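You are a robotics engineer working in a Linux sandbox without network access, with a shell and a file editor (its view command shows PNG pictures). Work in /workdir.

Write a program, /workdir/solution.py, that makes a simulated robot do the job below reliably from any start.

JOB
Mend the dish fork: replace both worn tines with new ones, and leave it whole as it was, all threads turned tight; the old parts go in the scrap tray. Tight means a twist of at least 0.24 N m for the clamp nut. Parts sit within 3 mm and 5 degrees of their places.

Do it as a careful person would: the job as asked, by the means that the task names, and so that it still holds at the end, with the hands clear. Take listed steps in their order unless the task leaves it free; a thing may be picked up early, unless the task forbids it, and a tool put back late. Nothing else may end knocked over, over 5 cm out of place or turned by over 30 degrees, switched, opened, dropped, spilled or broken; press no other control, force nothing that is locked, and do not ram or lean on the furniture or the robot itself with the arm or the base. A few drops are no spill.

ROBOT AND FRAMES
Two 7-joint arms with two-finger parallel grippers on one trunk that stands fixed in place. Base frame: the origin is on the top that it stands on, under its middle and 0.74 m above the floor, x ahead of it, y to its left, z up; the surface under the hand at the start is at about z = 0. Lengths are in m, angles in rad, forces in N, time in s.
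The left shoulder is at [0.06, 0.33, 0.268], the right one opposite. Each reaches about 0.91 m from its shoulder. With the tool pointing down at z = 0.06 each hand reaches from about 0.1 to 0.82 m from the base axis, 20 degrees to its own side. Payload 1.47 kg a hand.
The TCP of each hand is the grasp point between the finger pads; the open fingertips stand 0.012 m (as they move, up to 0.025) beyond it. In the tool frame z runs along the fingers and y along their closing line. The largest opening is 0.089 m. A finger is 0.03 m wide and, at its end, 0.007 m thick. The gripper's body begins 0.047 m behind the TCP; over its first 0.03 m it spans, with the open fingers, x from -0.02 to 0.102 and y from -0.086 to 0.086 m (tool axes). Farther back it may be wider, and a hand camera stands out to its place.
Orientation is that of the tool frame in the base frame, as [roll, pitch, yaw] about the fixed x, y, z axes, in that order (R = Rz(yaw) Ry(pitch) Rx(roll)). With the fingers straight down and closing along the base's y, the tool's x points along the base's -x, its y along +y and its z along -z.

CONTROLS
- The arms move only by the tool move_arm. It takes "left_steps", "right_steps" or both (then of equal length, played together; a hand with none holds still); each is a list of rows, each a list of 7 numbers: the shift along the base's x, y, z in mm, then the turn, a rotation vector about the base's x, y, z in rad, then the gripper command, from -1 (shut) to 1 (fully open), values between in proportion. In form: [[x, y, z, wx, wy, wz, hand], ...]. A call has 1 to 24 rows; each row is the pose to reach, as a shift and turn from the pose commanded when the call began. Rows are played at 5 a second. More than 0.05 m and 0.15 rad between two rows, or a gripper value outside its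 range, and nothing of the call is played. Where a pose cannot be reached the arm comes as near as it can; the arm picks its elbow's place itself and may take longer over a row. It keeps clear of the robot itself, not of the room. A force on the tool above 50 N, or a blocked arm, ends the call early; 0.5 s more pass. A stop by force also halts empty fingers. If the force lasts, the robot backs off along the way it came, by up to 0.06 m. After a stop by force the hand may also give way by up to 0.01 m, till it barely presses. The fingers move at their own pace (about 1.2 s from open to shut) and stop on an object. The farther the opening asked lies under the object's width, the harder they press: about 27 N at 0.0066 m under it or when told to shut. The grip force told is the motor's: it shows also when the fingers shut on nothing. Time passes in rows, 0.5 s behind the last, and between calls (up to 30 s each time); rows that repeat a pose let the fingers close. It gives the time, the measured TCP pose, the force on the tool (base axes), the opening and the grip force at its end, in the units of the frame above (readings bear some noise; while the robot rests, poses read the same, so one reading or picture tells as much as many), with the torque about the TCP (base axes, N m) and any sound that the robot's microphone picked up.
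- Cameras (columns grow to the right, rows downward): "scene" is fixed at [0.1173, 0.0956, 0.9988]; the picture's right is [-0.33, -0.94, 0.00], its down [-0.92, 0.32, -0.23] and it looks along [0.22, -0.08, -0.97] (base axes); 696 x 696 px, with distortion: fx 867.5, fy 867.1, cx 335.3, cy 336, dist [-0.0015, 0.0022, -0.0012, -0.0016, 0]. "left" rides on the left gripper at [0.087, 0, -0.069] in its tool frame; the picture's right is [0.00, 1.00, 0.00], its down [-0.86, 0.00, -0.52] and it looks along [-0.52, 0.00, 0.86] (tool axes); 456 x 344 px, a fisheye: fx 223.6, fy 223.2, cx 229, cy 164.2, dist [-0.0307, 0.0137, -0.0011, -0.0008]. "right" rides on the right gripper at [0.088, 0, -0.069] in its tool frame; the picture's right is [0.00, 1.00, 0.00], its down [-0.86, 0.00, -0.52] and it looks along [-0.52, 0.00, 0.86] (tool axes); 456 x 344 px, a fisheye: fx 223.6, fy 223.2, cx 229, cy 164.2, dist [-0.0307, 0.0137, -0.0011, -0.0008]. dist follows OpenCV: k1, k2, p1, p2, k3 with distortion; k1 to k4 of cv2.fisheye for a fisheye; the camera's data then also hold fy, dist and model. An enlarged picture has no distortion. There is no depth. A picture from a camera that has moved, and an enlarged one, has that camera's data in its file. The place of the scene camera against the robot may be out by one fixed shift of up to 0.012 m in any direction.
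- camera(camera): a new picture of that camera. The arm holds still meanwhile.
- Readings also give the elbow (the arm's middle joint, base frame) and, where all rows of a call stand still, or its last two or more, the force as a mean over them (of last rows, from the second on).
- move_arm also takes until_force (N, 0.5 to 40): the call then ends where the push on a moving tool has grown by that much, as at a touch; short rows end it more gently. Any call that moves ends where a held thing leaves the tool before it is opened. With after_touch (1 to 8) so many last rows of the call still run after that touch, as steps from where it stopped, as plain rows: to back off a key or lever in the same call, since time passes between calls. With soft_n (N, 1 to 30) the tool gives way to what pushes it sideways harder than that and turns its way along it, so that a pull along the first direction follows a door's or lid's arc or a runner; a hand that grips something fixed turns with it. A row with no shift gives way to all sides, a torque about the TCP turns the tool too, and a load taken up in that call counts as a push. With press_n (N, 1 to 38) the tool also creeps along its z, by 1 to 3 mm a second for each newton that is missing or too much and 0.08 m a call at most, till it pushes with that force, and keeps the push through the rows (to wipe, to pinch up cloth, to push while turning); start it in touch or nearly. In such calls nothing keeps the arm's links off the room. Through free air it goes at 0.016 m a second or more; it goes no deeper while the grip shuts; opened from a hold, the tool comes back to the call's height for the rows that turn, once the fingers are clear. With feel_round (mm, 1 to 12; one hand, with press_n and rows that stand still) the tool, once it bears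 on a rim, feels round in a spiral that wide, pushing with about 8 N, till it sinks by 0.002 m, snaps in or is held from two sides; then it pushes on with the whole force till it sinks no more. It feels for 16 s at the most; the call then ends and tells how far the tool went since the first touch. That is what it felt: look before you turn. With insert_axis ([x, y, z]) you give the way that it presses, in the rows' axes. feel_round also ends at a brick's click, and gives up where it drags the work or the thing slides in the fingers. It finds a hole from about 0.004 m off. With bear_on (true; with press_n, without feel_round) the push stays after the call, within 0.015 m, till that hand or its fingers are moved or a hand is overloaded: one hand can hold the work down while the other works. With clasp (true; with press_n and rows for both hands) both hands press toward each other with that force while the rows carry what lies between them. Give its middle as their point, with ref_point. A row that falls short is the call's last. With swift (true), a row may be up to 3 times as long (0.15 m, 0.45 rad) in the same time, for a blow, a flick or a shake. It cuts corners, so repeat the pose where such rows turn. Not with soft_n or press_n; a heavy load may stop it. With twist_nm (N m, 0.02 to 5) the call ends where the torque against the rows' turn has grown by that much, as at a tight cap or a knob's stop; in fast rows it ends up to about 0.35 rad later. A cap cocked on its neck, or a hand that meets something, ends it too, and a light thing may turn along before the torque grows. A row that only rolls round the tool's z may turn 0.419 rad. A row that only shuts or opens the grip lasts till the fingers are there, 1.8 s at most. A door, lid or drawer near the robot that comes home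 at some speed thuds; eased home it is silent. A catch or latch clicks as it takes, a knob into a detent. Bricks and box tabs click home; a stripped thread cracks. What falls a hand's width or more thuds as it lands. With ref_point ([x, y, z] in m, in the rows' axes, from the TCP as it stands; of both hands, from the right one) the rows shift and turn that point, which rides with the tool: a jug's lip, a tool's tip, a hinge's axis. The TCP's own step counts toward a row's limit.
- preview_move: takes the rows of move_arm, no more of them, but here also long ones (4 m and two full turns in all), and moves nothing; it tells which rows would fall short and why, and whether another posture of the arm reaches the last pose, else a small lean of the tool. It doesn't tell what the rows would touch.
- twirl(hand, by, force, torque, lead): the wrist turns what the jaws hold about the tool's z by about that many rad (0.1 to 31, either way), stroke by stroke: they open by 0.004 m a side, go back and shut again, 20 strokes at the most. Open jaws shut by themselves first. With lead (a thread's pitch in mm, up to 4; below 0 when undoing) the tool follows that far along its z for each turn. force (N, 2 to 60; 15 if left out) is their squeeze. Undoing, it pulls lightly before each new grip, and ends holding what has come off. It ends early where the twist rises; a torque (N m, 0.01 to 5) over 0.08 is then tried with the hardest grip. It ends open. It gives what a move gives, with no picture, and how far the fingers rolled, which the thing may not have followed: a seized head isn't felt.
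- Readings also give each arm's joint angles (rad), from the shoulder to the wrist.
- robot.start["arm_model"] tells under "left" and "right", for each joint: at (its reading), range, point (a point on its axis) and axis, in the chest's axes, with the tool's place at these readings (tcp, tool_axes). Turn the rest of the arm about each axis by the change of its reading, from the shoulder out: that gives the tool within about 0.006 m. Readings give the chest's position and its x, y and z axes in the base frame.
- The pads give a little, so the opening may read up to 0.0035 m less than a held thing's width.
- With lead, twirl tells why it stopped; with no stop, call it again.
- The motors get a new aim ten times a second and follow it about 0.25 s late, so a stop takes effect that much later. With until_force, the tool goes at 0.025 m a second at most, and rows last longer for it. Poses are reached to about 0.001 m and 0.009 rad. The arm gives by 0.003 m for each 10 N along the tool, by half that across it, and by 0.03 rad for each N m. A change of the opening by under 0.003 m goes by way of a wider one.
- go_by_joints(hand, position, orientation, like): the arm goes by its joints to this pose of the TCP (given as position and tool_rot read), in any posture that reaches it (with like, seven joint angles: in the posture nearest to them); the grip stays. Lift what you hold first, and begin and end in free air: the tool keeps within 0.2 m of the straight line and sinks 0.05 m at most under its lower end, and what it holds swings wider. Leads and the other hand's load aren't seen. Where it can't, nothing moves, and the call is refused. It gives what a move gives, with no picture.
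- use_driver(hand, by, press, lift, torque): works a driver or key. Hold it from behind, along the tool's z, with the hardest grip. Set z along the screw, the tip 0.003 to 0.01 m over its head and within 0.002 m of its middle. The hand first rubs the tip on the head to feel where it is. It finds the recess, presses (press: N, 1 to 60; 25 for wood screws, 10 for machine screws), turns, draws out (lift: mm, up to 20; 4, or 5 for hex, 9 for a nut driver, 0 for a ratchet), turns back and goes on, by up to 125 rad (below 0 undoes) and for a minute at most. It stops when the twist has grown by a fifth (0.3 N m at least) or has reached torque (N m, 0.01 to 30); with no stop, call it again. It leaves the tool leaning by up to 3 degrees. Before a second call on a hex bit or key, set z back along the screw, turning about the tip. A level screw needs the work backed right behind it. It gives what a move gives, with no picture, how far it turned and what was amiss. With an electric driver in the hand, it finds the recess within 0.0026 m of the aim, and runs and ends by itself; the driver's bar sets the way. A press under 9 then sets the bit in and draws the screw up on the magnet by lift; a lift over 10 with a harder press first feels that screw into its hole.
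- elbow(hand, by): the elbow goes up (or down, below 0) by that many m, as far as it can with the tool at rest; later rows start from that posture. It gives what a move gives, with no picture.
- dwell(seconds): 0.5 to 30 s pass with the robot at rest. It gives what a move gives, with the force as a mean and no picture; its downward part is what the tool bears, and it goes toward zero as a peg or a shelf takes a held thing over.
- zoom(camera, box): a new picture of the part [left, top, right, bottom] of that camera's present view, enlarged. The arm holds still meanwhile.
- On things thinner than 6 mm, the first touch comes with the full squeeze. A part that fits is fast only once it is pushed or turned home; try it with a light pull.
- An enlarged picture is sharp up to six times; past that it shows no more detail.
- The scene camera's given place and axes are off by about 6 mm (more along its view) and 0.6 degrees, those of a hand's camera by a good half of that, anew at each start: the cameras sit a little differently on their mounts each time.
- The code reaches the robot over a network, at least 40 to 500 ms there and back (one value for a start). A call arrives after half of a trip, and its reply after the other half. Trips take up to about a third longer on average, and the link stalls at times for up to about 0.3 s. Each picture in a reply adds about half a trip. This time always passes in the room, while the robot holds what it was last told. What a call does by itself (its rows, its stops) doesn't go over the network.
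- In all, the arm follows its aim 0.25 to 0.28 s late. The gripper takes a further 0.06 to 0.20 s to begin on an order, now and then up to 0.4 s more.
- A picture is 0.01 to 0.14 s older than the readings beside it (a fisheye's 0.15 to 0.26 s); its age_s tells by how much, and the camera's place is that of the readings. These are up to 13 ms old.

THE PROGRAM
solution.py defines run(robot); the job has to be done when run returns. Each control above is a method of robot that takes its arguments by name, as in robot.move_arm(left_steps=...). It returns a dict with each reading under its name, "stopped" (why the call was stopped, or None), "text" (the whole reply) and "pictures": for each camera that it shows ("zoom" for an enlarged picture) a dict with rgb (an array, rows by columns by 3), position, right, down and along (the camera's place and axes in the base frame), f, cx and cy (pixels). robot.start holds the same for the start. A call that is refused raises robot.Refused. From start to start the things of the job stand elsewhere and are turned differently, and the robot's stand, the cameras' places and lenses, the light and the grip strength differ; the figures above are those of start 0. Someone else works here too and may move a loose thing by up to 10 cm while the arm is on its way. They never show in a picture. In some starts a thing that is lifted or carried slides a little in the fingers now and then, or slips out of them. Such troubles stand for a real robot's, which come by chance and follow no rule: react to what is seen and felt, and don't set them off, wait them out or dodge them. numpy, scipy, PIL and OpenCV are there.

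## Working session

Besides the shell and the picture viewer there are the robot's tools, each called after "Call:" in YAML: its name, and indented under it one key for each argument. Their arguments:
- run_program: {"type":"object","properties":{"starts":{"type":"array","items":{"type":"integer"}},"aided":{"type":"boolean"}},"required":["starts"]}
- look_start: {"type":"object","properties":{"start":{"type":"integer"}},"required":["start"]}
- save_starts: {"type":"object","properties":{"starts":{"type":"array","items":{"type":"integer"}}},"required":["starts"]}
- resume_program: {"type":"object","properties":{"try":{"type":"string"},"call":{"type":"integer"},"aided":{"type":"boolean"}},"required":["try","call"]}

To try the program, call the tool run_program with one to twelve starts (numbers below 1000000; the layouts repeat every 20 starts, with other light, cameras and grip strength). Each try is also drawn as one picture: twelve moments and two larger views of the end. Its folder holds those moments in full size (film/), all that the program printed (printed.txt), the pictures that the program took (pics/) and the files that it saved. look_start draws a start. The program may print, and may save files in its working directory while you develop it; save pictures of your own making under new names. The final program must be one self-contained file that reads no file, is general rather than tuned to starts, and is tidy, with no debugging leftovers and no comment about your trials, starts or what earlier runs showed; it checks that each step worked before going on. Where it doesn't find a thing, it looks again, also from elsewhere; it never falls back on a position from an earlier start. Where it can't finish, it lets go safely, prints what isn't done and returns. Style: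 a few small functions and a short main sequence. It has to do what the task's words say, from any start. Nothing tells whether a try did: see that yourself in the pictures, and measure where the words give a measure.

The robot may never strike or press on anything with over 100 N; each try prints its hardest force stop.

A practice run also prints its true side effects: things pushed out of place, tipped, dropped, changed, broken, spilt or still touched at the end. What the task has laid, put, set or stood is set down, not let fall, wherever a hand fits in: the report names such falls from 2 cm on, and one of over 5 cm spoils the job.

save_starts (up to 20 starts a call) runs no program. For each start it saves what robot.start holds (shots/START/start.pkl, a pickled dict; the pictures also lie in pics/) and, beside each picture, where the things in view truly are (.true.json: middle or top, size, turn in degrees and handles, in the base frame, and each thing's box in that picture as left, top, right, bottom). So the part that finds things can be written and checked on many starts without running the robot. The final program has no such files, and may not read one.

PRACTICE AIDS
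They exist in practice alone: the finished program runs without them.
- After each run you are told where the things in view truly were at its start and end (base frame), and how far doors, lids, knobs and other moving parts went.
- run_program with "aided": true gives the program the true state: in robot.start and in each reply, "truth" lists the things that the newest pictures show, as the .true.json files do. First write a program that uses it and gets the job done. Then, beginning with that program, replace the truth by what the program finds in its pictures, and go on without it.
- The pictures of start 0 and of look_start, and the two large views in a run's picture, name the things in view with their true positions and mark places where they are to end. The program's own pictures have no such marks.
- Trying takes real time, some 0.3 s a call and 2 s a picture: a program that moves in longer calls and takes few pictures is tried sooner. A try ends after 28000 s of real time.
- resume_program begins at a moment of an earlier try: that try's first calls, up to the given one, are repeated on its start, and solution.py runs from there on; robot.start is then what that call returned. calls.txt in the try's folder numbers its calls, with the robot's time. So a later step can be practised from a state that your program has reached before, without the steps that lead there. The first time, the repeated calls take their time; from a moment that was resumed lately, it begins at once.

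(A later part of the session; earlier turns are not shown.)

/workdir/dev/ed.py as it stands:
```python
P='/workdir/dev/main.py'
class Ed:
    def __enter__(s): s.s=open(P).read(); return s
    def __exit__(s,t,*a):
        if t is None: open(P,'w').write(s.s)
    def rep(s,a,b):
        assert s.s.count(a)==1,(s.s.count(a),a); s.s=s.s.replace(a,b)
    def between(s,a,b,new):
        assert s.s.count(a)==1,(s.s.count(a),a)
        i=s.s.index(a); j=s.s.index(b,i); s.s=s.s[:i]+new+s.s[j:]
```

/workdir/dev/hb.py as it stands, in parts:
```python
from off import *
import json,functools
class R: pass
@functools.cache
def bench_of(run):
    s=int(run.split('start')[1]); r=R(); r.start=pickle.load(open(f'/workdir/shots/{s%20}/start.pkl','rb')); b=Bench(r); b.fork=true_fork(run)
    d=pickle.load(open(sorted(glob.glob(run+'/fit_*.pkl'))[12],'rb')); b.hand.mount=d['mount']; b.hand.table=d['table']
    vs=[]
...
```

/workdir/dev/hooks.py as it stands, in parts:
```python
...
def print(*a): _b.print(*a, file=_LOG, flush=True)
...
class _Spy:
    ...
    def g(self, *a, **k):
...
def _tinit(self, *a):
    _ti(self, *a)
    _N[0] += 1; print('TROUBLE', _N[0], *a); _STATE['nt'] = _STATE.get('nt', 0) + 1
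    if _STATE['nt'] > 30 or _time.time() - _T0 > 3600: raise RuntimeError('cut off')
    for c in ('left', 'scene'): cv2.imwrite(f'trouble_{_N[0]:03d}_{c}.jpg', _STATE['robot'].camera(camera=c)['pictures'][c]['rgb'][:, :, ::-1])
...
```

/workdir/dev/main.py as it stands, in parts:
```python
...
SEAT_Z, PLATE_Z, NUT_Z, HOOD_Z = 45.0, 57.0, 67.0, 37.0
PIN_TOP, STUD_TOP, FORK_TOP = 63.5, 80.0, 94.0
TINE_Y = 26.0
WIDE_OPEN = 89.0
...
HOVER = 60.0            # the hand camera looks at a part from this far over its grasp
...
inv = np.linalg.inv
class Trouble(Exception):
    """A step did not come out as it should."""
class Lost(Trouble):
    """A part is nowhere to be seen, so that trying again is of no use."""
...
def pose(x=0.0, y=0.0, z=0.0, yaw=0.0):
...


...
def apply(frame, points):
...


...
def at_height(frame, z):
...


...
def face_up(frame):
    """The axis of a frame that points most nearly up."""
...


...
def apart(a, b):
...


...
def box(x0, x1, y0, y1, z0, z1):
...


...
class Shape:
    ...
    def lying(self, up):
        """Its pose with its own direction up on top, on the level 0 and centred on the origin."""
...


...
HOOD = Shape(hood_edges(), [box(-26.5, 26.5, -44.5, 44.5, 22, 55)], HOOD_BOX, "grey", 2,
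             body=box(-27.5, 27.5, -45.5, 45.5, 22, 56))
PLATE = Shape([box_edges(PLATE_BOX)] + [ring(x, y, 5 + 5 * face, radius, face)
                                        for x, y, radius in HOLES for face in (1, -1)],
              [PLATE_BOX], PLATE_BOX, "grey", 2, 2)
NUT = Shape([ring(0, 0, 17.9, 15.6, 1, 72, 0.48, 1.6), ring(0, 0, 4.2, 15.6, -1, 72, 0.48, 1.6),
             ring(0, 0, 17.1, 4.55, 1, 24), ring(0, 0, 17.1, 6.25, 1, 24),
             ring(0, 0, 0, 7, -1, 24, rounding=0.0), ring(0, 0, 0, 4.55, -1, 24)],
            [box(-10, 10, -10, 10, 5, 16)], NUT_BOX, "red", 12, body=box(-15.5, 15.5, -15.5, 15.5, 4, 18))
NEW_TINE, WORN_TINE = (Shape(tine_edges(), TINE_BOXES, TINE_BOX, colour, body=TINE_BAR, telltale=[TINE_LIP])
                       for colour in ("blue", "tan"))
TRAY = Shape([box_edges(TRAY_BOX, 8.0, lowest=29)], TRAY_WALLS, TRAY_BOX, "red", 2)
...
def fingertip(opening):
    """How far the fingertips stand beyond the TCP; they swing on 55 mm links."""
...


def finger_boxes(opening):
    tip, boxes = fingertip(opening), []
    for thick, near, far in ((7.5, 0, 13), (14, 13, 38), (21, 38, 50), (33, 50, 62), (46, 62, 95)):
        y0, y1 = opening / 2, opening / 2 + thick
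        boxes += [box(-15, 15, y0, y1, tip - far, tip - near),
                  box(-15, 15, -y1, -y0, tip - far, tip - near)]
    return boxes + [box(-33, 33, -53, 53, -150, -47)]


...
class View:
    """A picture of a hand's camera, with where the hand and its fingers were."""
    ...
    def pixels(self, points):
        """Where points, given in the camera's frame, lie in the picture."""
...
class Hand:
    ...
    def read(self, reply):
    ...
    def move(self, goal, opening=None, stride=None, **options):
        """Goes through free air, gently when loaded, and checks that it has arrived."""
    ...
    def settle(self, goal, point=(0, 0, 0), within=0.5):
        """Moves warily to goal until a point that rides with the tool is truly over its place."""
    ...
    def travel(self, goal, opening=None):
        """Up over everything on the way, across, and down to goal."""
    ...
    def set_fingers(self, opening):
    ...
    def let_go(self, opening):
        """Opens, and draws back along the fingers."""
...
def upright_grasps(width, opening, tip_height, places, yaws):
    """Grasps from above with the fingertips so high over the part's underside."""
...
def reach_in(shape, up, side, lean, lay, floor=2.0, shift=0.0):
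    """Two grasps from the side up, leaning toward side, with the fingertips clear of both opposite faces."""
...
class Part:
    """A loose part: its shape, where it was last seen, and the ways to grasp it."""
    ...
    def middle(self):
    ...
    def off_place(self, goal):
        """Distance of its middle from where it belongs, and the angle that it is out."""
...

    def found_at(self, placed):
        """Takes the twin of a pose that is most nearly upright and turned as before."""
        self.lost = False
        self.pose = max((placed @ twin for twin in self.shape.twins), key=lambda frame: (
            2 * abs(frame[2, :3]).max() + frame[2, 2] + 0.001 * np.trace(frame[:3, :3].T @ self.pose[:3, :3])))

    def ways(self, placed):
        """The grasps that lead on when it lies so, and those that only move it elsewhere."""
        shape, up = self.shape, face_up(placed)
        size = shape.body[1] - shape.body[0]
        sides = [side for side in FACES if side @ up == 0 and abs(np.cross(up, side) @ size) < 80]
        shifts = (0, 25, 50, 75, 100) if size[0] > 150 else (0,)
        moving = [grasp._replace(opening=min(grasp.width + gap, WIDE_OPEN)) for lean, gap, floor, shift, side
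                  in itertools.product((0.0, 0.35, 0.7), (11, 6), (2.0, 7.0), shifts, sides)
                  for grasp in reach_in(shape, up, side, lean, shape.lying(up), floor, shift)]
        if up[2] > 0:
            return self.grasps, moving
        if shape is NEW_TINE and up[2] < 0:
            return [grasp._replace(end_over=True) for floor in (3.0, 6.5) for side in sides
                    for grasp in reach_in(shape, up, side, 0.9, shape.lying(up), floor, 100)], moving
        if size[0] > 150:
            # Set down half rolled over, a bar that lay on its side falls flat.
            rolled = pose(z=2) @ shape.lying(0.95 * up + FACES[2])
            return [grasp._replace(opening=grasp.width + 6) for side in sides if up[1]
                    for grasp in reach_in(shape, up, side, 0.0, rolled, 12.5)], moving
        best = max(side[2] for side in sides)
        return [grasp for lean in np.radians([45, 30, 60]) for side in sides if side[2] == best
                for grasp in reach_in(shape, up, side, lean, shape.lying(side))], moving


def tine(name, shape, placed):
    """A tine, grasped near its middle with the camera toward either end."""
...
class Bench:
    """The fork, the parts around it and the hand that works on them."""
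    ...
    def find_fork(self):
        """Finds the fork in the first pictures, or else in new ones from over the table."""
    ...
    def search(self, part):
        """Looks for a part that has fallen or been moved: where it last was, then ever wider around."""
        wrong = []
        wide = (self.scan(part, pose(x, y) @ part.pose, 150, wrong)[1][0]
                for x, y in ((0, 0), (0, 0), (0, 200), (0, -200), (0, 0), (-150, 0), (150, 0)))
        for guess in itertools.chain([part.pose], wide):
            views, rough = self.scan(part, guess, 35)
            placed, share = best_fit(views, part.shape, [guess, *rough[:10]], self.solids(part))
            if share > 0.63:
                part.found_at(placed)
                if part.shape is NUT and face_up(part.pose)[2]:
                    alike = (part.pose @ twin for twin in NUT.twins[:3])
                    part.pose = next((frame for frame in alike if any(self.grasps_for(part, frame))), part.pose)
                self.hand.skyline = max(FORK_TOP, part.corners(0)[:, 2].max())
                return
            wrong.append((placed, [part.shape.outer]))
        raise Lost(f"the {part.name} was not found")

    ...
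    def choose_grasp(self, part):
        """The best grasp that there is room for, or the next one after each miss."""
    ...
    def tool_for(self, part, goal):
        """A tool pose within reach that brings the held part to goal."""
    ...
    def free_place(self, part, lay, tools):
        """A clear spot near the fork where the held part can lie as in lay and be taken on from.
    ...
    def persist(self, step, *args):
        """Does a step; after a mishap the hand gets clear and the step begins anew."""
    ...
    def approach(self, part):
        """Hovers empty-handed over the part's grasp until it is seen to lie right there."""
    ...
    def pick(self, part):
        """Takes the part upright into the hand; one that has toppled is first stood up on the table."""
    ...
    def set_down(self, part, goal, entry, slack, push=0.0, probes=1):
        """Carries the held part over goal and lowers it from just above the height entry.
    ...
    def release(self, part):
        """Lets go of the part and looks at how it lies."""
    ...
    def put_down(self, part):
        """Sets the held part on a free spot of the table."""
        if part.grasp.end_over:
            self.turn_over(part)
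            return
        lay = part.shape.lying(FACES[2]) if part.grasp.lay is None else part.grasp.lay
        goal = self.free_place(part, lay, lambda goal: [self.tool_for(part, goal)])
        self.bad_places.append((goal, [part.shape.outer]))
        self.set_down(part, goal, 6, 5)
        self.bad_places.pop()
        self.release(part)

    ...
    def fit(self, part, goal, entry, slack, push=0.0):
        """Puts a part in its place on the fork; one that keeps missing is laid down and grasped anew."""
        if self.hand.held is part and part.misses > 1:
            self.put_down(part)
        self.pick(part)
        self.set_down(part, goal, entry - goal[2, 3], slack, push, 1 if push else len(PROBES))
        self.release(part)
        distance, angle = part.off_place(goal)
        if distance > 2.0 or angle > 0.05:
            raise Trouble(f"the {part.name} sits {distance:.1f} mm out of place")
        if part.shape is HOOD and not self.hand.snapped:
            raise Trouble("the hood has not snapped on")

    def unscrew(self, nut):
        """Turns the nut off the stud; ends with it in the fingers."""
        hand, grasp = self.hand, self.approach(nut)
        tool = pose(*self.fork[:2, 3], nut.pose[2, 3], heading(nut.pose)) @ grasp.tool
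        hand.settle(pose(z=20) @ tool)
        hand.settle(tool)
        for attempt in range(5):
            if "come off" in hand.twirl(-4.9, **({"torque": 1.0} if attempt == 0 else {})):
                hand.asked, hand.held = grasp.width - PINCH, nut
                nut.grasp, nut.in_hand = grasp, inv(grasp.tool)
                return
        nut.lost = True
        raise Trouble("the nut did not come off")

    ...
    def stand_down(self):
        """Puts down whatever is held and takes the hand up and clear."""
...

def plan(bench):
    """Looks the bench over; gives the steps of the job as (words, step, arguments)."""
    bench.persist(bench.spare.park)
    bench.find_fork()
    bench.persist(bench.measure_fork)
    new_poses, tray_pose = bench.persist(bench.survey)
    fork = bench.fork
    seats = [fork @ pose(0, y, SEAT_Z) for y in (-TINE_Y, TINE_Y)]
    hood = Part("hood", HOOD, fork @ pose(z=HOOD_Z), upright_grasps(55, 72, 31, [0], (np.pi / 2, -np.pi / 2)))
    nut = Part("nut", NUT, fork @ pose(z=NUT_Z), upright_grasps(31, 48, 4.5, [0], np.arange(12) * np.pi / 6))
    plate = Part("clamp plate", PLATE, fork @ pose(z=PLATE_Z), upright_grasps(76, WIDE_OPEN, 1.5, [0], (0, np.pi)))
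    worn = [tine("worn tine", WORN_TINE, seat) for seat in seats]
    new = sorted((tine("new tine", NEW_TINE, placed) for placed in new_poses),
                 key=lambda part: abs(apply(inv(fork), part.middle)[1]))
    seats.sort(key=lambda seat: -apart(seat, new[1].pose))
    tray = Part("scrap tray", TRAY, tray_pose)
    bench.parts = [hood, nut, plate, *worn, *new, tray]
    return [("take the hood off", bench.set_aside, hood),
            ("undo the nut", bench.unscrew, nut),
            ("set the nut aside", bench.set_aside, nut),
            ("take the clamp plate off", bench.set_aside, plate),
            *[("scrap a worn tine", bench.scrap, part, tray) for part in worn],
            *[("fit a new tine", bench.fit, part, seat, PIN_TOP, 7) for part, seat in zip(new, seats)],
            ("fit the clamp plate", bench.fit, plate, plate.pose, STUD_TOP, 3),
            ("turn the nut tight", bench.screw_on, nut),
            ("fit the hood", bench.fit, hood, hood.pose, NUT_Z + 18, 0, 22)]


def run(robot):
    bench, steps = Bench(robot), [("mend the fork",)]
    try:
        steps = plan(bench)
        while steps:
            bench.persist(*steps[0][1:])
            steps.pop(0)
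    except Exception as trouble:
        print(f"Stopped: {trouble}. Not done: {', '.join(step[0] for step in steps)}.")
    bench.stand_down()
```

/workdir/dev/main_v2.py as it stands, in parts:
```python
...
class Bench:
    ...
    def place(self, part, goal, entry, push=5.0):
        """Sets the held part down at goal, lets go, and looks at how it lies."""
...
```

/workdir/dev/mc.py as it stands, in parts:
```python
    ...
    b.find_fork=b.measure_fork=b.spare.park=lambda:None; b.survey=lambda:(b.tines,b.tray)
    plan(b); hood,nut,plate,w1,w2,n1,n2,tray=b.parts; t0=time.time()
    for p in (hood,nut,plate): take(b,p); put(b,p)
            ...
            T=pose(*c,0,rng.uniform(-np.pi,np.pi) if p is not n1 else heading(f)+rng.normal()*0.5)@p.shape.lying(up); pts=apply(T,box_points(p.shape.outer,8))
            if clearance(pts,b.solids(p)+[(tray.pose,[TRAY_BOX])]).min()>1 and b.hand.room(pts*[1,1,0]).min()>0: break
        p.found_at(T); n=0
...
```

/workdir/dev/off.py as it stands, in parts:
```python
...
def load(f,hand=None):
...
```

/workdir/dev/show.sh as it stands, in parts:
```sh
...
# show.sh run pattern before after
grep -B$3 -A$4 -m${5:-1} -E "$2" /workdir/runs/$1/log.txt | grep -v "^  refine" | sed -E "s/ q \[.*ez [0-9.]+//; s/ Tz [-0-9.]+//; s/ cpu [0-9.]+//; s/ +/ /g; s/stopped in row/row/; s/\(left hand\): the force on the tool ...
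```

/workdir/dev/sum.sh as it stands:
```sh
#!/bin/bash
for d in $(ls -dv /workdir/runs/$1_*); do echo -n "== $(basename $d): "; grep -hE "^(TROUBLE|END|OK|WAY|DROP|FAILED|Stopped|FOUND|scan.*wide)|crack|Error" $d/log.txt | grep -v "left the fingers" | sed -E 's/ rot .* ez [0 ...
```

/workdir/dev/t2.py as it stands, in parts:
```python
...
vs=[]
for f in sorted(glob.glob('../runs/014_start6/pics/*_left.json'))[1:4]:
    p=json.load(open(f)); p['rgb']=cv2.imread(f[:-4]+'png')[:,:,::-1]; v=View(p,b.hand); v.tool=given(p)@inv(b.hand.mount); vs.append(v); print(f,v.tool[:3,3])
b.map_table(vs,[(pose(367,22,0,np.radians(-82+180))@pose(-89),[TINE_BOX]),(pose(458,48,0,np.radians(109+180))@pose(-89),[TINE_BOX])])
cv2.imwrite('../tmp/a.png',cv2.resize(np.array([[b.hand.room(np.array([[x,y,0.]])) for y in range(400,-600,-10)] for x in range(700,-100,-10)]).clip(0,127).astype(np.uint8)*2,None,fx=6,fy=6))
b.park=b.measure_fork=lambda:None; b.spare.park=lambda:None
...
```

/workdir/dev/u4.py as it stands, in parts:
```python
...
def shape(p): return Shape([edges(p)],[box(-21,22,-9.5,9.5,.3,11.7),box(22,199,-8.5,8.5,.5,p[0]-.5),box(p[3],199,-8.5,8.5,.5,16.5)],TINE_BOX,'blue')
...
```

View /workdir/tmp/a.png

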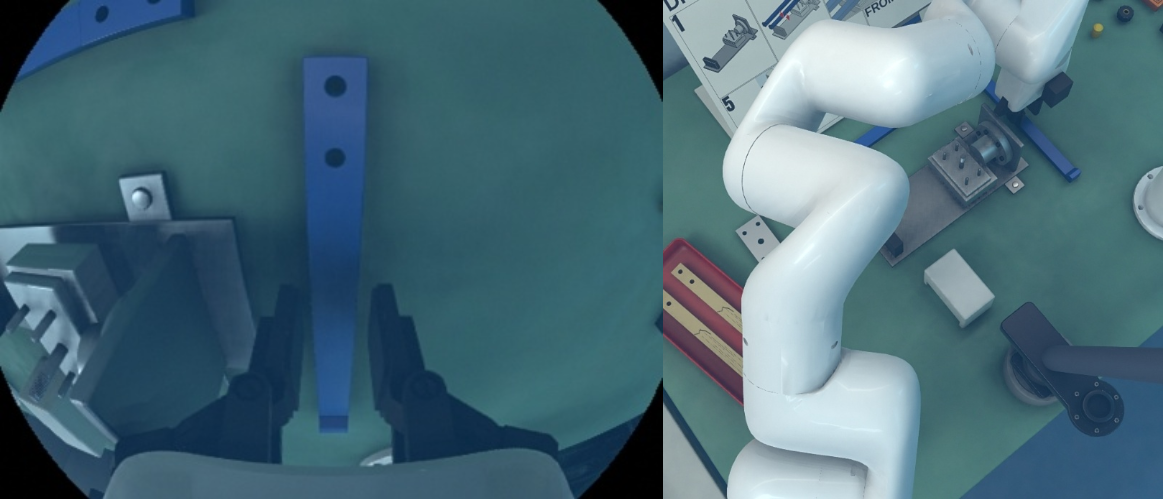

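```bash
cd /workdir/dev; cat > g1.py <<'E'
from off import *
import json
run='../runs/032_start603'
d=pickle.load(open(run+'/fit_082.pkl','rb'))
p=json.load(open(sorted(glob.glob(run+'/pics/*_left.json'))[-1]))
im=cv2.imread(run+'/trouble_083_left.jpg'); p['rgb']=im
class H: tool=np.eye(4); opening=26.2; mount=d['mount']
v=View(p,H); S=3
big=cv2.resize(cv2.convertScaleAbs(im,alpha=2.6),None,fx=S,fy=S,interpolation=cv2.INTER_CUBIC)
tip=fingertip(26.2)
def px(P): return ((v.pixels(apply(inv(H.mount),P))+0.5)*S).astype(np.int32)
for h in range(0,101,10):
    q=px([[10,y,tip-h] for y in range(0,91,2)]); cv2.polylines(big,[q],False,(0,255,255),1); cv2.putText(big,str(h),tuple(q[0].tolist()),0,0.45,(255,255,255),1)
for y in range(10,91,10):
    q=px([[10,y,tip-h] for h in range(0,101,2)]); cv2.polylines(big,[q],False,(0,255,255),1); cv2.putText(big,str(y),tuple(q[0].tolist()),0,0.45,(255,255,255),1)
cv2.imwrite('../tmp/a.png',big[520:,640:1330])
E
python g1.py
```

```text
(no output)
```

View /workdir/tmp/a.png

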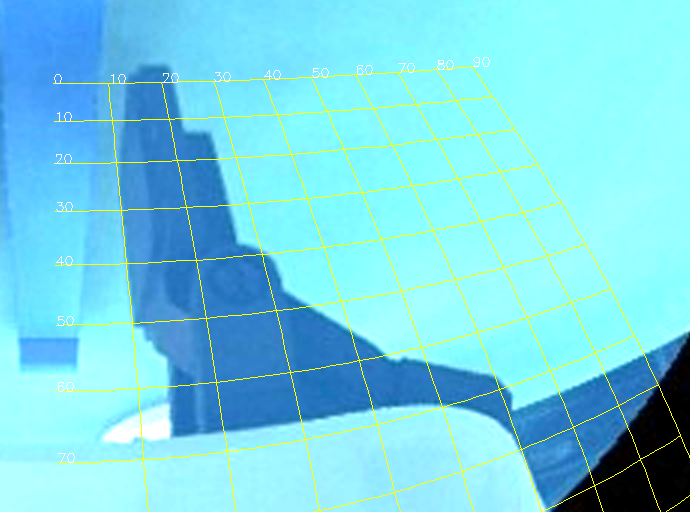

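```bash
cd /workdir; F='s/ Tz [-0-9.]+//; s/ cpu [0-9.]+//; s/ +/ /g; s/stopped in row/row/; s/\(left hand\): the force on the tool changed/touch/; s/ up \[[^]]*\]//; s/ d \[.*//; s/ real [0-9]+//; s/move l //; s/ ez [0-9.]+//; s/, /,/g; s/ g [0-9]+//; s/.until_force.: //'; grep -B7 -m1 "^TROUBLE.*met something" runs/032_start601/log.txt | sed -E "$F" | cut -c1-150; grep -B6 -A3 -m1 "^TROUBLE.*did not arrive" runs/032_start601/log.txt | sed -E "$F" | cut -c1-150; grep -E "^(WAY|close_on|set_down)" runs/032_start601/log.txt | tail -7 | cut -c1-70
```

```text
FOUND 19 [101. -98. 28.] tilt 180 s0.75 true 180 e0
 #80 221s [136.1 -89.4 142. ] rot 0.002 -0.786 -2.917 o 66.0 F [-0.4,0.6,-0.6] q [1.3,0.2,-0.3,2.2,0.8,1.2,-2.4] 
 #81 222s [135.6 -90.2 69.3] rot 0.002 -0.786 -2.917 o 66.0 F [-0.5,0.0,-0.1] q [1.3,0.3,-0.2,2.2,0.9,1.1,-2.5] 
 fit 20 HOOD (101.3,-97.8,56.0 yaw 103.3) share 0.97
close_on hood [sim 222]
 #84 225s [123.3 -92.2 56.3] rot 0.001 -0.786 -2.906 o 66.0 F [0.2,0.0,-0.2] q [1.3,0.3,-0.2,2.2,1.0,1.1,-2.5] {12} 
 #85 228s [100.2 -98.2 34.9] rot 0.002 -0.784 -2.906 o 66.0 F [-0.6,-0.9,1.1] q [1.3,0.4,-0.2,2.3,1.0,1.0,-2.6] {5} ['row 11 touch']
TROUBLE 21 the fingers met something on the way to the hood
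 #120 312s [ 76. -160.6 49.9] rot 0.001 -1.053 -3.140 o 55.3 F [0.8,-1.0,1.1] q [1.1,0.7,0.1,1.8,0.9,1.3,-2.5] {12} 
 #121 314s [ 76.2 -160.4 42.2] rot -0.002 -1.054 -3.138 o 55.3 F [-0.3,-0.3,-0.1] q [1.1,0.7,0.1,1.8,0.9,1.3,-2.6] {4.0} ['row 6 touch ']
 down hood short 0.6
 #122 316s [ 76.2 -160.3 42.2] rot 0.016 -1.054 3.129 o 66.1 F [0.3,0.1,-0.3] q [1.1,0.7,0.1,1.8,0.9,1.3,-2.6] 
 #123 318s [ 121.4 -158.6 70.5] rot 0.009 -1.068 3.131 o 66.1 F [-7.3,0.7,-2.5] q [1.0,0.7,0.1,1.7,0.8,1.5,-2.5] 
 #124 319s [ 121.4 -158.6 71. ] rot 0.011 -1.068 3.128 o 66.1 F [-0.6,0.0,0.2] q [1.0,0.7,0.1,1.7,0.8,1.5,-2.5] {15} 
TROUBLE 26 the left hand did not arrive (None)
Trying again,as the left hand did not arrive (None).
 #127 320s [ 121.6 -156.2 74.2] rot -0.002 -1.093 3.126 o 66.1 F [-1.0,0.3,-0.9] q [1.0,0.7,0.1,1.7,0.8,1.5,-2.5] {15} ['row 5 touch ']
set_aside hood [sim 320]
close_on hood [sim 222 real 356]
close_on hood [sim 266 real 417]
WAY hood up [ 0. -0. -1.] to [ 0. -1.  0.] tool [-0.5  0.  -0.9]
set_down hood [sim 275 real 492]
close_on hood [sim 413 real 702]
close_on hood [sim 464 real 787]
close_on hood [sim 561 real 949]
```

```bash
cd /workdir/dev; cat > p1.py <<'E'
from ed import Ed
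with Ed() as e:
    e.rep('''(33, 50, 62), (46, 62, 95)):''','''(33, 50, 62), (62 - 0.18 * opening, 62, 95)):''')
    e.rep('''        return [grasp for lean in np.radians([45, 30, 60]) for side in sides if side[2] == best
                for grasp in reach_in(shape, up, side, lean, shape.lying(side))], moving
''','''        halfway, *steep = ([grasp for side in sides if side[2] == best
                            for grasp in reach_in(shape, up, side, lean, shape.lying(side))]
                           for lean in np.radians([45, 30, 60]))
        return halfway, sum(steep, moving)
''')
    e.rep('''        """The grasps that lead on when it lies so, and those that only move it elsewhere."""''',
          '''        """The grasps that lead on when it lies so, and makeshift ones that mostly just move it elsewhere."""''')
    e.rep('''    def found_at(self, placed):''','''    def is_at(self, goal):
        distance, angle = self.off_place(goal)
        return distance <= 2.0 and angle <= 0.05

    def found_at(self, placed):''')
    e.rep('''        distance, angle = part.off_place(goal)
        if distance > 2.0 or angle > 0.05:
            raise Trouble(f"the {part.name} sits {distance:.1f} mm out of place")
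''','''        if not part.is_at(goal):
            raise Trouble(f"the {part.name} sits out of place")
''')
    e.rep('''    def unscrew(self, nut):''','''    def true_up(self, part, seat):
        """Looks at a tine under the plate; the closing fingers swing one that has been jogged back into line."""
        hand, grasp = self.hand, self.approach(part)
        if not part.is_at(seat):
            hand.move(seat @ grasp.tool @ pose(z=-20), grasp.width + 22)
            hand.settle(seat @ grasp.tool)
            hand.set_fingers(grasp.width - 2)
            part.pose = seat
            self.release(part)
        if not part.is_at(seat):
            raise Trouble(f"the {part.name} is out of line")

    def unscrew(self, nut):''')
    e.rep('''        raise Lost(f"the {part.name} was not found")''','''        part.pose = at_height(part.pose, 0)
        raise Lost(f"the {part.name} was not found")''')
    e.rep('''        """Sets the held part on a free spot of the table."""''','''        """Sets the held part on a free spot: turned as its grasp has it or, failing room for that, as it lay."""''')
    e.rep('''        goal = self.free_place(part, lay, lambda goal: [self.tool_for(part, goal)])
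''','''        try:
            goal = self.free_place(part, lay, lambda goal: [self.tool_for(part, goal)])
        except Trouble:
            goal = self.free_place(part, part.shape.lying(face_up(part.pose)), lambda goal: [self.tool_for(part, goal)])
''')
    e.between('''def plan(bench):''','''    bench.stand_down()
''','''def take_stock(bench):
    """Looks the bench over and lists the parts on it."""
    bench.persist(bench.spare.park)
    bench.find_fork()
    bench.persist(bench.measure_fork)
    new_poses, tray_pose = bench.persist(bench.survey)
    fork = bench.fork
    hood = Part("hood", HOOD, fork @ pose(z=HOOD_Z), upright_grasps(55, 72, 31, [0], (np.pi / 2, -np.pi / 2)))
    nut = Part("nut", NUT, fork @ pose(z=NUT_Z), upright_grasps(31, 48, 4.5, [0], np.arange(12) * np.pi / 6))
    plate = Part("clamp plate", PLATE, fork @ pose(z=PLATE_Z), upright_grasps(76, WIDE_OPEN, 1.5, [0], (0, np.pi)))
    worn = [tine("worn tine", WORN_TINE, fork @ pose(0, y, SEAT_Z)) for y in (-TINE_Y, TINE_Y)]
    new = sorted((tine("new tine", NEW_TINE, placed) for placed in new_poses),
                 key=lambda part: abs(apply(inv(fork), part.middle)[1]))
    bench.parts = [hood, nut, plate, *worn, *new, Part("scrap tray", TRAY, tray_pose)]


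def plan(bench):
    """The steps of the job as (words, step, arguments), and the detours to a nut that has fallen under the tines."""
    hood, nut, plate, *tines, tray = bench.parts
    worn, new = tines[:2], tines[2:]
    seats = sorted((part.pose for part in worn), key=lambda seat: -apart(seat, new[1].pose))
    strip = [("take the clamp plate off", bench.set_aside, plate),
             *[("scrap a worn tine", bench.scrap, part, tray) for part in worn]]
    build = [*[("fit a new tine", bench.fit, part, seat, PIN_TOP, 7) for part, seat in zip(new, seats)],
             ("fit the clamp plate", bench.fit, plate, plate.pose, STUD_TOP, 3),
             *[("line a new tine up", bench.true_up, part, seat) for part, seat in zip(new, seats)]]
    uncover = [(f"take the {part.name} off the fork", bench.set_aside, part) for part in (plate, *new, nut)]
    steps = [("take the hood off", bench.set_aside, hood),
             ("undo the nut", bench.unscrew, nut),
             ("set the nut aside", bench.set_aside, nut),
             *strip,
             *build,
             ("turn the nut tight", bench.screw_on, nut),
             ("fit the hood", bench.fit, hood, hood.pose, NUT_Z + 18, 0, 22)]
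    return steps, {"set the nut aside": strip, "turn the nut tight": uncover + build}


def work(bench, steps, detours):
    """Does the steps and strikes them off; one that cannot get at its part comes again after its detour."""
    while steps:
        words, step, part, *args = steps[0]
        try:
            bench.persist(step, part, *args)
            del steps[0]
        except Trouble:
            if words not in detours or not part.lost:
                raise
            detour = detours.pop(words)
            steps[:] = detour + [later for later in steps if not any(later is first for first in detour)]


def run(robot):
    bench, steps = Bench(robot), [("mend the fork",)]
    try:
        take_stock(bench)
        steps, detours = plan(bench)
        work(bench, steps, detours)
    except Exception as trouble:
        print(f"Stopped: {trouble}. Not done: {', '.join(step[0] for step in steps)}.")
''')
E
python p1.py; awk 'length>120{print FILENAME": "FNR": "length}' main.py; sed -i 's/    plan(b); hood/    take_stock(b); hood/' mc.py; head -c 600 off.py | grep -n main
(OMP_NUM_THREADS=1 timeout 570 python mc.py 12 029_start420 029_start421 029_start423 029_start427 029_start434 > /tmp/a.txt &  OMP_NUM_THREADS=1 timeout 570 python mc.py 12 029_start426 029_start429 027_start410 027_start417 029_start431 > /tmp/b.txt; wait); cat /tmp/a.txt /tmp/b.txt | tr -d ',' | sed 's/\.0//g; s/\. / /g; s/  */ /g'
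```

```text
7:    import main as M
8:    from main import *
029_start420 [([156 -80] 421) ([176 20] 331) ([496 40] 524)] 9s
 no room to set down the nut step 0 up [-0 -0 -1.] [222 -71 9.] rel [29 74 9.] yaw 3 gap 6
 no room to grasp the hood step 0 up [-1 -0 -0.] [ 83 -58 28.] rel [ 42 213 28.] yaw -48 gap 61
 no room to grasp the nut step 0 up [-1 -0 -0.] [227 -60 16.] rel [40 69 16.] yaw -67 gap 2
 no room to grasp the nut step 0 up [-0 -0 -1.] [164 -59 9.] rel [ 41 132 9.] yaw -8 gap 4
029_start421 [([156 -80] 421) ([176 20] 331) ([156 -160] 499)] 11s
 no room to grasp the nut step 0 up [-0 -0 -1.] [177 -49 9.] rel [ 51 119 9.] yaw -22 gap 4
 no room to set down the nut step 0 up [0 1 0.] [217 14 16.] rel [114 79 16.] yaw -173 gap 19
 no room to grasp the clamp plate step 0 up [0 0 1.] [ 181 -102 5.] rel [ -2 115 5.] yaw 63 gap 12
 no room to set down the nut step 0 up [-0 -0 -1.] [222 -70 9.] rel [30 74 9.] yaw -95 gap 6
029_start423 [([156 -80] 421) ([176 20] 331) ([296 180] 280)] 4s
 no room to set down the nut step 0 up [-0 -0 -1.] [198 56 9.] rel [156 98 9.] yaw 46 gap 27
029_start427 [([236 -180] 540) ([436 -20] 514) ([336 260] 285)] 3s
029_start426 [([156 -80] 421) ([176 20] 331) ([156 -160] 499)] 10s
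 no room to set down the nut step 0 up [-0 -0 -1.] [222 -71 9.] rel [29 74 9.] yaw 3 gap 6
 no room to grasp the nut step 0 up [-0 -0 -1.] [200 -86 9.] rel [14 96 9.] yaw 139 gap 4
 no room to grasp the clamp plate step 0 up [0 0 1.] [ 175 -100 5.] rel [ -0 121 5.] yaw 48 gap 12
 no room to grasp the hood step 0 up [-0 -0 -1.] [203 -82 28.] rel [18 93 28.] yaw 1 gap 11
 no room to set down the nut step 0 up [-0 -1 -0.] [178 59 16.] rel [159 118 16.] yaw 38 gap 52
029_start429 [([436 -30] 521) ([176 -50] 397) ([436 70] 457)] 2s
 no room to set down the nut step 0 up [-0 -1 -0.] [210 -52 16.] rel [-2 86 16.] yaw -43 gap 20
 no room to set down the nut step 0 up [-0 -1 -0.] [220 26 16.] rel [76 76 16.] yaw -9 gap 16
 no room to set down the nut step 0 up [-0 -0 -1.] [218 -76 9.] rel [-26 78 9.] yaw 115 gap 8
 no room to grasp the clamp plate step 0 up [0 0 1.] [410 26 5.] rel [ 76 -114 5.] yaw 153 gap 12
027_start410 [([156 -120] 460) ([196 -20] 375) ([316 160] 307)] 20s
```

```bash
cd /workdir/dev; cat > p1.py <<'E'
from ed import Ed
with Ed() as e:
    e.rep('''        halfway, *steep = ([grasp for side in sides if side[2] == best
                            for grasp in reach_in(shape, up, side, lean, shape.lying(side))]
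                           for lean in np.radians([45, 30, 60]))
        return halfway, sum(steep, moving)
''','''        return [grasp for lean in np.radians([45, 30, 60]) for side in sides if side[2] == best
                for grasp in reach_in(shape, up, side, lean, shape.lying(side))], moving
''')
    e.rep('''        """The grasps that lead on when it lies so, and makeshift ones that mostly just move it elsewhere."""''',
          '''        """The grasps that lead on when it lies so, and those that only move it elsewhere."""''')
    e.rep('''box(-77, -69, -46, 46, 5, FORK_TOP)''','''box(-79, -66, -46, 46, 5, FORK_TOP)''')
E
python p1.py
sed -i 's/if clearance(pts,b.solids(p)+\[(tray.pose,\[TRAY_BOX\])\])/if clearance(pts,b.solids(p)+[(tray.pose,[TRAY_BOX])]+[(hood.pose,[HOOD_BOX])]*(p is not hood))/' mc.py
(OMP_NUM_THREADS=1 timeout 570 python mc.py 16 029_start420 029_start421 029_start423 029_start427 029_start434 > /tmp/a.txt &  OMP_NUM_THREADS=1 timeout 570 python mc.py 16 029_start426 029_start429 027_start410 027_start417 029_start431 > /tmp/b.txt; wait); cat /tmp/a.txt /tmp/b.txt | tr -d ',' | sed 's/\.0//g; s/\. / /g; s/  */ /g'
```

```text
029_start420 [([156 -80] 421) ([176 20] 331) ([496 40] 524)] 9s
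 no room to grasp the hood step 0 up [-1 -0 -0.] [ 83 -58 28.] rel [ 42 213 28.] yaw -48 gap 61
 no room to grasp the nut step 0 up [-1 -0 -0.] [227 -60 16.] rel [40 69 16.] yaw -67 gap 2
029_start421 [([156 -80] 421) ([176 20] 331) ([156 -160] 499)] 13s
029_start423 [([156 -80] 421) ([176 20] 331) ([296 180] 280)] 4s
 no room to grasp the clamp plate step 0 up [0 0 1.] [329 138 5.] rel [238 -33 5.] yaw -21 gap 3
029_start427 [([236 -180] 540) ([436 -20] 514) ([336 260] 285)] 2s
029_start426 [([156 -80] 421) ([176 20] 331) ([156 -160] 499)] 12s
029_start429 [([436 -30] 521) ([176 -50] 397) ([436 70] 457)] 3s
027_start410 [([156 -120] 460) ([196 -20] 375) ([316 160] 307)] 21s
027_start417 [([296 20] 390) ([176 80] 276) ([436 -20] 514)] 2s
 no room to grasp the hood step 0 up [0 0 1.] [260 61 28.] rel [-139 36 28.] yaw 92 gap 10
029_start431 [([156 -80] 421) ([176 20] 331) ([156 -160] 499)] 12s
```

```bash
cd /workdir/dev; cat > e11.py <<'E'

_rng = np.random.default_rng(); _V = {'case': int(_rng.choice([1, 2, 2])), 'done': set()}
def _once(k):
    if k in _V['done']: return False
    _V['done'].add(k); return True
_fit0, _aside0, _screw0, _true0 = Bench.fit, Bench.set_aside, Bench.screw_on, Bench.true_up
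def _fit1(self, part, goal, *a):
    nut, hand = self.parts[1], self.hand
    if part.shape is NEW_TINE and _V['case'] == 2 and _once('hide'):
        self.pick(nut); up = _rng.choice([0, 1]); place = self.fork @ pose(_rng.uniform(62, 110), _rng.choice([-28, -12, 0, 20, 28]), 5)
        self.set_down(nut, place, 6, 5); hand.let_go(48); print('DROP hidden nut', place[:3, 3].round())
        nut.pose = self.fork @ pose(-130, 0, 300)
        _V['nut'] = pose(*_rng.normal(size=2) * 15, 115) @ place
    if part.shape is PLATE and _once('jog'):
        t = self.parts[5 + _rng.integers(2)]; g = self.choose_grasp(t); tool = t.pose @ pose(0, _rng.choice([-1, 1]) * 5.3) @ g.tool
        hand.travel(tool @ pose(z=-HOVER), 42); hand.settle(tool); hand.set_fingers(22); hand.let_go(42); print('DROP jogged', t.middle.round())
    return _fit0(self, part, goal, *a)
def _aside1(self, part):
    _aside0(self, part)
    if part.shape is NUT and _V['case'] == 1 and _once('lose'):
        part.lost = True; raise Lost('DROP pretend')
def _screw1(self, nut):
    if _V['case'] == 2 and _once('miss'): nut.pose, nut.lost = _V['nut'], True
    return _screw0(self, nut)
def _true1(self, part, seat):
    print('true_up'); _true0(self, part, seat); print('OK line', np.round(part.off_place(seat), 2))
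Bench.fit, Bench.set_aside, Bench.screw_on, Bench.true_up = _fit1, _aside1, _screw1, _true1
E
cd ..; sed 's/_time.time() - _T0 > 3600/_time.time() - _T0 > 7000/' dev/hooks.py > /tmp/h.py; cat dev/main.py /tmp/h.py dev/e11.py > solution.py; python -c "import ast;ast.parse(open('solution.py').read())"
```

```text
(no output)
```

Call:
run_program:
  starts: [620,622,624,626,627,629]
  aided: true

```text
start 620: the program ran to its end; ended at 1596 s after 562 calls; force stops 0; side effects: none; picture: runs/033_start620/film.png
truly, at the start (base frame, m): new tine middle [0.381, 0.048, 0.009], turned -82.0 degrees; new tine middle [0.437, 0.018, 0.009], turned 87.0 degrees; fork hood middle [0.296, -0.1, 0.065], turned -90.0 degrees; worn tine middle [0.27, -0.011, 0.053], turned -90.0 degrees; worn tine middle [0.322, -0.011, 0.053], turned -90.0 degrees; scrap tray top [0.356, 0.259, 0.004], turned -86.0 degrees; leaflet middle [0.625, -0.03, 0.133], turned -90.0 degrees; scrap tray middle [0.356, 0.259, 0.015], turned -86.0 degrees; stop pin middle [0.416, -0.45, 0.011], turned 90.0 degrees; stop pin middle [0.361, -0.45, 0.011], turned 90.0 degrees; thumb nut middle [0.416, -0.51, 0.009], turned 90.0 degrees; thumb nut middle [0.356, -0.51, 0.009], turned 90.0 degrees
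truly, at the end (base frame, m): new tine middle [0.27, -0.012, 0.053], turned -90.0 degrees; new tine middle [0.322, -0.012, 0.053], turned -90.0 degrees; clamp plate middle [0.297, -0.101, 0.062], turned -90.0 degrees; clamp nut middle [0.296, -0.1, 0.075], turned 63.0 degrees; fork hood middle [0.296, -0.1, 0.065], turned -90.0 degrees; worn tine middle [0.352, 0.281, 0.013], turned 5.0 degrees; worn tine middle [0.356, 0.237, 0.013], turned 5.0 degrees; scrap tray top [0.356, 0.259, 0.004], turned -86.0 degrees; leaflet middle [0.625, -0.03, 0.133], turned -90.0 degrees

start 622: the program ran to its end; ended at 1523 s after 566 calls; force stops 0; side effects: none; picture: runs/033_start622/film.png
truly, at the start (base frame, m): new tine middle [0.294, 0.126, 0.009], turned -15.0 degrees; new tine middle [0.469, 0.073, 0.009], turned 100.0 degrees; fork hood middle [0.296, -0.1, 0.065], turned -90.0 degrees; worn tine middle [0.27, -0.011, 0.053], turned -90.0 degrees; worn tine middle [0.322, -0.011, 0.053], turned -90.0 degrees; scrap tray top [0.402, 0.289, 0.004], turned -83.0 degrees; scrap tray middle [0.402, 0.289, 0.015], turned -83.0 degrees; leaflet middle [0.623, -0.05, 0.133], turned -90.0 degrees
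truly, at the end (base frame, m): new tine middle [0.269, -0.011, 0.053], turned -90.0 degrees; new tine middle [0.322, -0.011, 0.053], turned -90.0 degrees; clamp plate middle [0.297, -0.101, 0.062], turned -90.0 degrees; clamp nut middle [0.296, -0.1, 0.075], turned 64.0 degrees; fork hood middle [0.296, -0.1, 0.065], turned -90.0 degrees; worn tine middle [0.399, 0.31, 0.013], turned 7.0 degrees; worn tine middle [0.405, 0.266, 0.013], turned 7.0 degrees; scrap tray top [0.402, 0.289, 0.004], turned -83.0 degrees; leaflet middle [0.623, -0.05, 0.133], turned -90.0 degrees

start 624: the program ran to its end; ended at 1542 s after 570 calls; force stops 0; side effects: none; picture: runs/033_start624/film.png
truly, at the start (base frame, m): new tine middle [0.376, 0.225, 0.009], turned -97.0 degrees; new tine middle [0.449, 0.039, 0.009], turned -86.0 degrees; fork hood middle [0.296, 0.1, 0.065], turned -90.0 degrees; worn tine middle [0.27, 0.189, 0.053], turned -90.0 degrees; worn tine middle [0.322, 0.189, 0.053], turned -90.0 degrees; scrap tray top [0.253, 0.506, 0.004], turned -71.0 degrees; scrap tray middle [0.253, 0.506, 0.015], turned -71.0 degrees; leaflet middle [0.616, 0.184, 0.133], turned -89.0 degrees; yellow lane button middle [0.271, 0.754, 0.024], turned -90.0 degrees; red lane button middle [0.221, 0.754, 0.024], turned -90.0 degrees; blue lane button middle [0.321, 0.806, 0.024], turned -90.0 degrees; button holder middle [0.246, 0.78, 0.012], turned -90.0 degrees; white lane button middle [0.271, 0.806, 0.024], turned -90.0 degrees; black lane button middle [0.171, 0.754, 0.024], turned -90.0 degrees; stop pin middle [0.416, -0.25, 0.011], turned 90.0 degrees; orange lane button middle [0.221, 0.806, 0.024], turned -90.0 degrees
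truly, at the end (base frame, m): new tine middle [0.271, 0.188, 0.053], turned -90.0 degrees; new tine middle [0.321, 0.19, 0.053], turned -90.0 degrees; clamp plate middle [0.297, 0.1, 0.062], turned -90.0 degrees; clamp nut middle [0.296, 0.1, 0.075], turned 36.0 degrees; fork hood middle [0.296, 0.1, 0.065], turned -90.0 degrees; worn tine middle [0.26, 0.485, 0.013], turned 19.0 degrees; worn tine middle [0.244, 0.526, 0.013], turned 19.0 degrees; scrap tray top [0.253, 0.506, 0.004], turned -71.0 degrees; leaflet middle [0.616, 0.184, 0.133], turned -89.0 degrees

start 626: the program ran to its end; ended at 1666 s after 587 calls; force stops 0; side effects: none; picture: runs/033_start626/film.png
truly, at the start (base frame, m): new tine middle [0.367, 0.022, 0.009], turned -82.0 degrees; new tine middle [0.458, 0.048, 0.009], turned 109.0 degrees; fork hood middle [0.296, -0.1, 0.065], turned -90.0 degrees; worn tine middle [0.27, -0.011, 0.053], turned -90.0 degrees; worn tine middle [0.322, -0.011, 0.053], turned -90.0 degrees; scrap tray top [0.333, 0.254, 0.004], turned -97.0 degrees; leaflet middle [0.625, -0.03, 0.133], turned -90.0 degrees; scrap tray middle [0.333, 0.254, 0.015], turned -97.0 degrees; stop pin middle [0.416, -0.45, 0.011], turned 90.0 degrees; stop pin middle [0.361, -0.45, 0.011], turned 90.0 degrees
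truly, at the end (base frame, m): new tine middle [0.269, -0.011, 0.053], turned -90.0 degrees; new tine middle [0.322, -0.011, 0.053], turned -90.0 degrees; clamp plate middle [0.296, -0.101, 0.062], turned -90.0 degrees; clamp nut middle [0.296, -0.1, 0.075], turned -147.0 degrees; fork hood middle [0.296, -0.1, 0.065], turned -90.0 degrees; worn tine middle [0.334, 0.276, 0.013], turned -8.0 degrees; worn tine middle [0.329, 0.231, 0.013], turned -8.0 degrees; scrap tray top [0.333, 0.254, 0.004], turned -97.0 degrees; leaflet middle [0.625, -0.03, 0.133], turned -90.0 degrees

start 627: the program ran to its end; ended at 1605 s after 539 calls; force stops 0; side effects: none; picture: runs/033_start627/film.png
truly, at the start (base frame, m): new tine middle [0.446, 0.153, 0.009], turned -96.0 degrees; new tine middle [0.161, 0.037, 0.009], turned -75.0 degrees; fork hood middle [0.296, 0.0, 0.065], turned -90.0 degrees; worn tine middle [0.27, 0.089, 0.053], turned -90.0 degrees; worn tine middle [0.322, 0.089, 0.053], turned -90.0 degrees; scrap tray top [0.268, 0.397, 0.004], turned -103.0 degrees; stop pin middle [0.416, -0.35, 0.011], turned 90.0 degrees; thumb nut middle [0.416, -0.41, 0.009], turned 90.0 degrees; scrap tray middle [0.268, 0.397, 0.015], turned -103.0 degrees; stop pin middle [0.361, -0.35, 0.011], turned 90.0 degrees; stop bar middle [0.441, -0.5, 0.006], turned -2.0 degrees; thumb nut middle [0.356, -0.41, 0.009], turned 90.0 degrees; yellow lane button middle [0.271, 0.654, 0.024], turned -90.0 degrees; tag reader middle [0.356, -0.475, 0.008], turned -86.0 degrees; blue lane button middle [0.321, 0.706, 0.024], turned -90.0 degrees; red lane button middle [0.221, 0.654, 0.024], turned -90.0 degrees
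truly, at the end (base frame, m): new tine middle [0.322, 0.089, 0.053], turned -90.0 degrees; new tine middle [0.27, 0.089, 0.053], turned -90.0 degrees; clamp plate middle [0.297, 0.0, 0.062], turned -90.0 degrees; clamp nut middle [0.296, 0.0, 0.075], turned -147.0 degrees; fork hood middle [0.296, 0.0, 0.065], turned -90.0 degrees; worn tine middle [0.261, 0.376, 0.013], turned -13.0 degrees; worn tine middle [0.27, 0.419, 0.013], turned -13.0 degrees; scrap tray top [0.268, 0.397, 0.004], turned -103.0 degrees; leaflet middle [0.62, 0.129, 0.133], turned -91.0 degrees

start 629: the program ran to its end; ended at 1730 s after 540 calls; force stops 0; side effects: none; picture: runs/033_start629/film.png
truly, at the start (base frame, m): new tine middle [0.159, 0.061, 0.009], turned -125.0 degrees; new tine middle [0.29, 0.201, 0.009], turned 0.0 degrees; fork hood middle [0.296, -0.05, 0.065], turned -90.0 degrees; worn tine middle [0.27, 0.039, 0.053], turned -90.0 degrees; worn tine middle [0.322, 0.039, 0.053], turned -90.0 degrees; scrap tray top [0.28, 0.351, 0.004], turned -112.0 degrees; scrap tray middle [0.28, 0.351, 0.015], turned -112.0 degrees; stop pin middle [0.416, -0.4, 0.011], turned 90.0 degrees; thumb nut middle [0.416, -0.46, 0.009], turned 90.0 degrees; stop pin middle [0.361, -0.4, 0.011], turned 90.0 degrees; thumb nut middle [0.356, -0.46, 0.009], turned 90.0 degrees; stop bar middle [0.441, -0.55, 0.006], turned -2.0 degrees; tag reader middle [0.356, -0.525, 0.008], turned -86.0 degrees; leaflet middle [0.625, 0.02, 0.133], turned -90.0 degrees; yellow lane button middle [0.271, 0.604, 0.024], turned -90.0 degrees; number tag middle [0.271, -0.51, 0.024], turned 0.0 degrees
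truly, at the end (base frame, m): new tine middle [0.27, 0.038, 0.053], turned -90.0 degrees; new tine middle [0.322, 0.039, 0.053], turned -90.0 degrees; clamp plate middle [0.296, -0.051, 0.062], turned -90.0 degrees; clamp nut middle [0.296, -0.05, 0.075], turned -148.0 degrees; fork hood middle [0.296, -0.05, 0.065], turned -90.0 degrees; worn tine middle [0.269, 0.332, 0.013], turned -22.0 degrees; worn tine middle [0.286, 0.373, 0.013], turned -22.0 degrees; scrap tray top [0.28, 0.351, 0.004], turned -112.0 degrees; leaflet middle [0.625, 0.02, 0.133], turned -90.0 degrees
```

```bash
cd /workdir; cp dev/final_v8.py solution.py; for d in runs/033_*; do echo -n "== $(basename $d | cut -c10-): "; grep -hE "^(TROUBLE|END|OK line|DROP|Stopped|FOUND|scan.*wide)|Error" $d/log.txt | sed -E 's/TROUBLE/T/; s/^scan ([0-9]+) wide.*/w/; s/FOUND/F/; s/ +/ /g; s/\[ /[/g; s/\. / /g; s/\.\]/]/g; s/ the / /g; s/ true.*//; s/^T [0-9]+/T/; s/^F .*tilt/F/; s/ s0\.[0-9]+//; s/Not done.*//' | cut -c1-40 | awk '!s[$0]++' | tr '\n' '|' ; echo; done; for d in runs/033_*; do sed -n '/^true_up/,/^OK line/p' $d/log.txt | grep "^  fit" | sed -E 's/.*share ([0-9.]+) d \[ *([-0-9.]+) .*/\1:\2/' | paste - - | awk '{split($1,a,":"); split($2,b,":"); printf "%s(%s)/%s ", a[1],a[2],b[1]}'; echo; done
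```

```text
== 620: DROP hidden nut [324 -14 5]|DROP jogged [322 -12 54]|OK line [0.57 0 ]|OK line [0.65 0 ]|w|T nut was not found|F 0|OK line [0.26 0 ]|OK line [0.49 0 ]|END sim 1596 real 2418|
== 622: DROP hidden nut [268 -11 5]|DROP jogged [322 -11 54]|OK line [0.06 0 ]|OK line [0.66 0.01]|w|T nut was not found|F 2|OK line [0.33 0 ]|OK line [0.46 0 ]|END sim 1523 real 2329|
== 624: DROP hidden nut [308 190 5]|DROP jogged [270 188 54]|OK line [0.57 0 ]|OK line [0.33 0.01]|w|T nut was not found|F 1|OK line [1.07 0 ]|OK line [1.28 0.01]|END sim 1542 real 2330|
== 626: DROP hidden nut [268 2 5]|DROP jogged [322 -11 54]|OK line [1.19 0 ]|OK line [0.34 0.01]|w|T nut was not found|F 0|OK line [0.99 0 ]|OK line [0.98 0 ]|END sim 1666 real 2449|
== 627: DROP hidden nut [276 62 5]|DROP jogged [269 89 54]|OK line [0.4 0 ]|OK line [0.82 0 ]|w|T nut was not found|F 0|OK line [0.81 0.01]|OK line [0.96 0 ]|END sim 1605 real 2414|
== 629: DROP hidden nut [268 33 5]|DROP jogged [270 39 54]|OK line [0.19 0 ]|OK line [0.1 0 ]|w|T nut was not found|F 0|OK line [0.87 0 ]|OK line [0.42 0 ]|END sim 1730 real 2476|
0.93(-0.45)/0.53 0.85(0.19)/0.57 0.81(0.46)/0.54 0.91(0.11)/0.54 0.92(0.51)/0.54 
0.88(-0.18)/0.54 0.94(0.62)/0.55 0.92(-0.43)/0.52 0.90(-0.44)/0.55 0.91(0.5)/0.55 
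0.94(-0.18)/0.57 0.92(-0.4)/0.54 0.95(0.14)/0.56 0.93(0.37)/0.56 0.94(0.12)/0.52 
0.90(0.11)/0.56 0.91(0.13)/0.56 0.94(-0.21)/0.51 0.92(-0.51)/0.55 0.94(-0.39)/0.55 
0.86(0.53)/0.55 0.87(-0.55)/0.55 0.88(-0.69)/0.55 0.81(-0.27)/0.54 0.86(-0.2)/0.52 
0.94(-0.13)/0.55 0.89(0.34)/0.57 0.93(-0.09)/0.56 0.91(-0.04)/0.59 0.96(-0.19)/0.54 
```

```bash
cd /workdir; for d in runs/033_*; do sed -n '/^true_up/,/^OK line/p' $d/log.txt | grep "^  fit" | sed -E 's/.*yaw ([-0-9.]+) .*/\1/' | paste - - | awk '{printf "%s ", $1}'; echo -n "| max F in true_up: "; sed -n '/^true_up/,/^OK line/p' $d/log.txt | grep -oE "F \[[^]]*\]" | tr -d 'F[],' | awk '{f=sqrt($1*$1+$2*$2+$3*$3); if(f>m)m=f} END{print m}'; done; for d in runs/033_*; do echo $(grep -m1 -E "^screw_on" $d/log.txt | cut -d' ' -f4) $(grep -A1 "nut was not found" $d/log.txt | tail -1 | cut -c1-45); done
```

```text
89.9 86.8 90.2 90.0 90.1 | max F in true_up: 1.31909
90.3 93.5 89.8 90.0 90.0 | max F in true_up: 1.24097
86.9 90.3 90.5 90.1 90.7 | max F in true_up: 1.14891
89.8 86.8 89.7 89.9 89.9 | max F in true_up: 1.34907
86.5 89.8 90.1 89.7 90.2 | max F in true_up: 1.70294
89.9 86.6 90.0 89.9 89.8 | max F in true_up: 1.31909
638 set_aside clamp plate [sim 1048 real 1669]
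594 set_aside clamp plate [sim 1005 real 1609]
606 set_aside clamp plate [sim 1017 real 1606]
674 set_aside clamp plate [sim 1106 real 1689]
636 set_aside clamp plate [sim 1057 real 1660]
674 set_aside clamp plate [sim 1150 real 1717]
```

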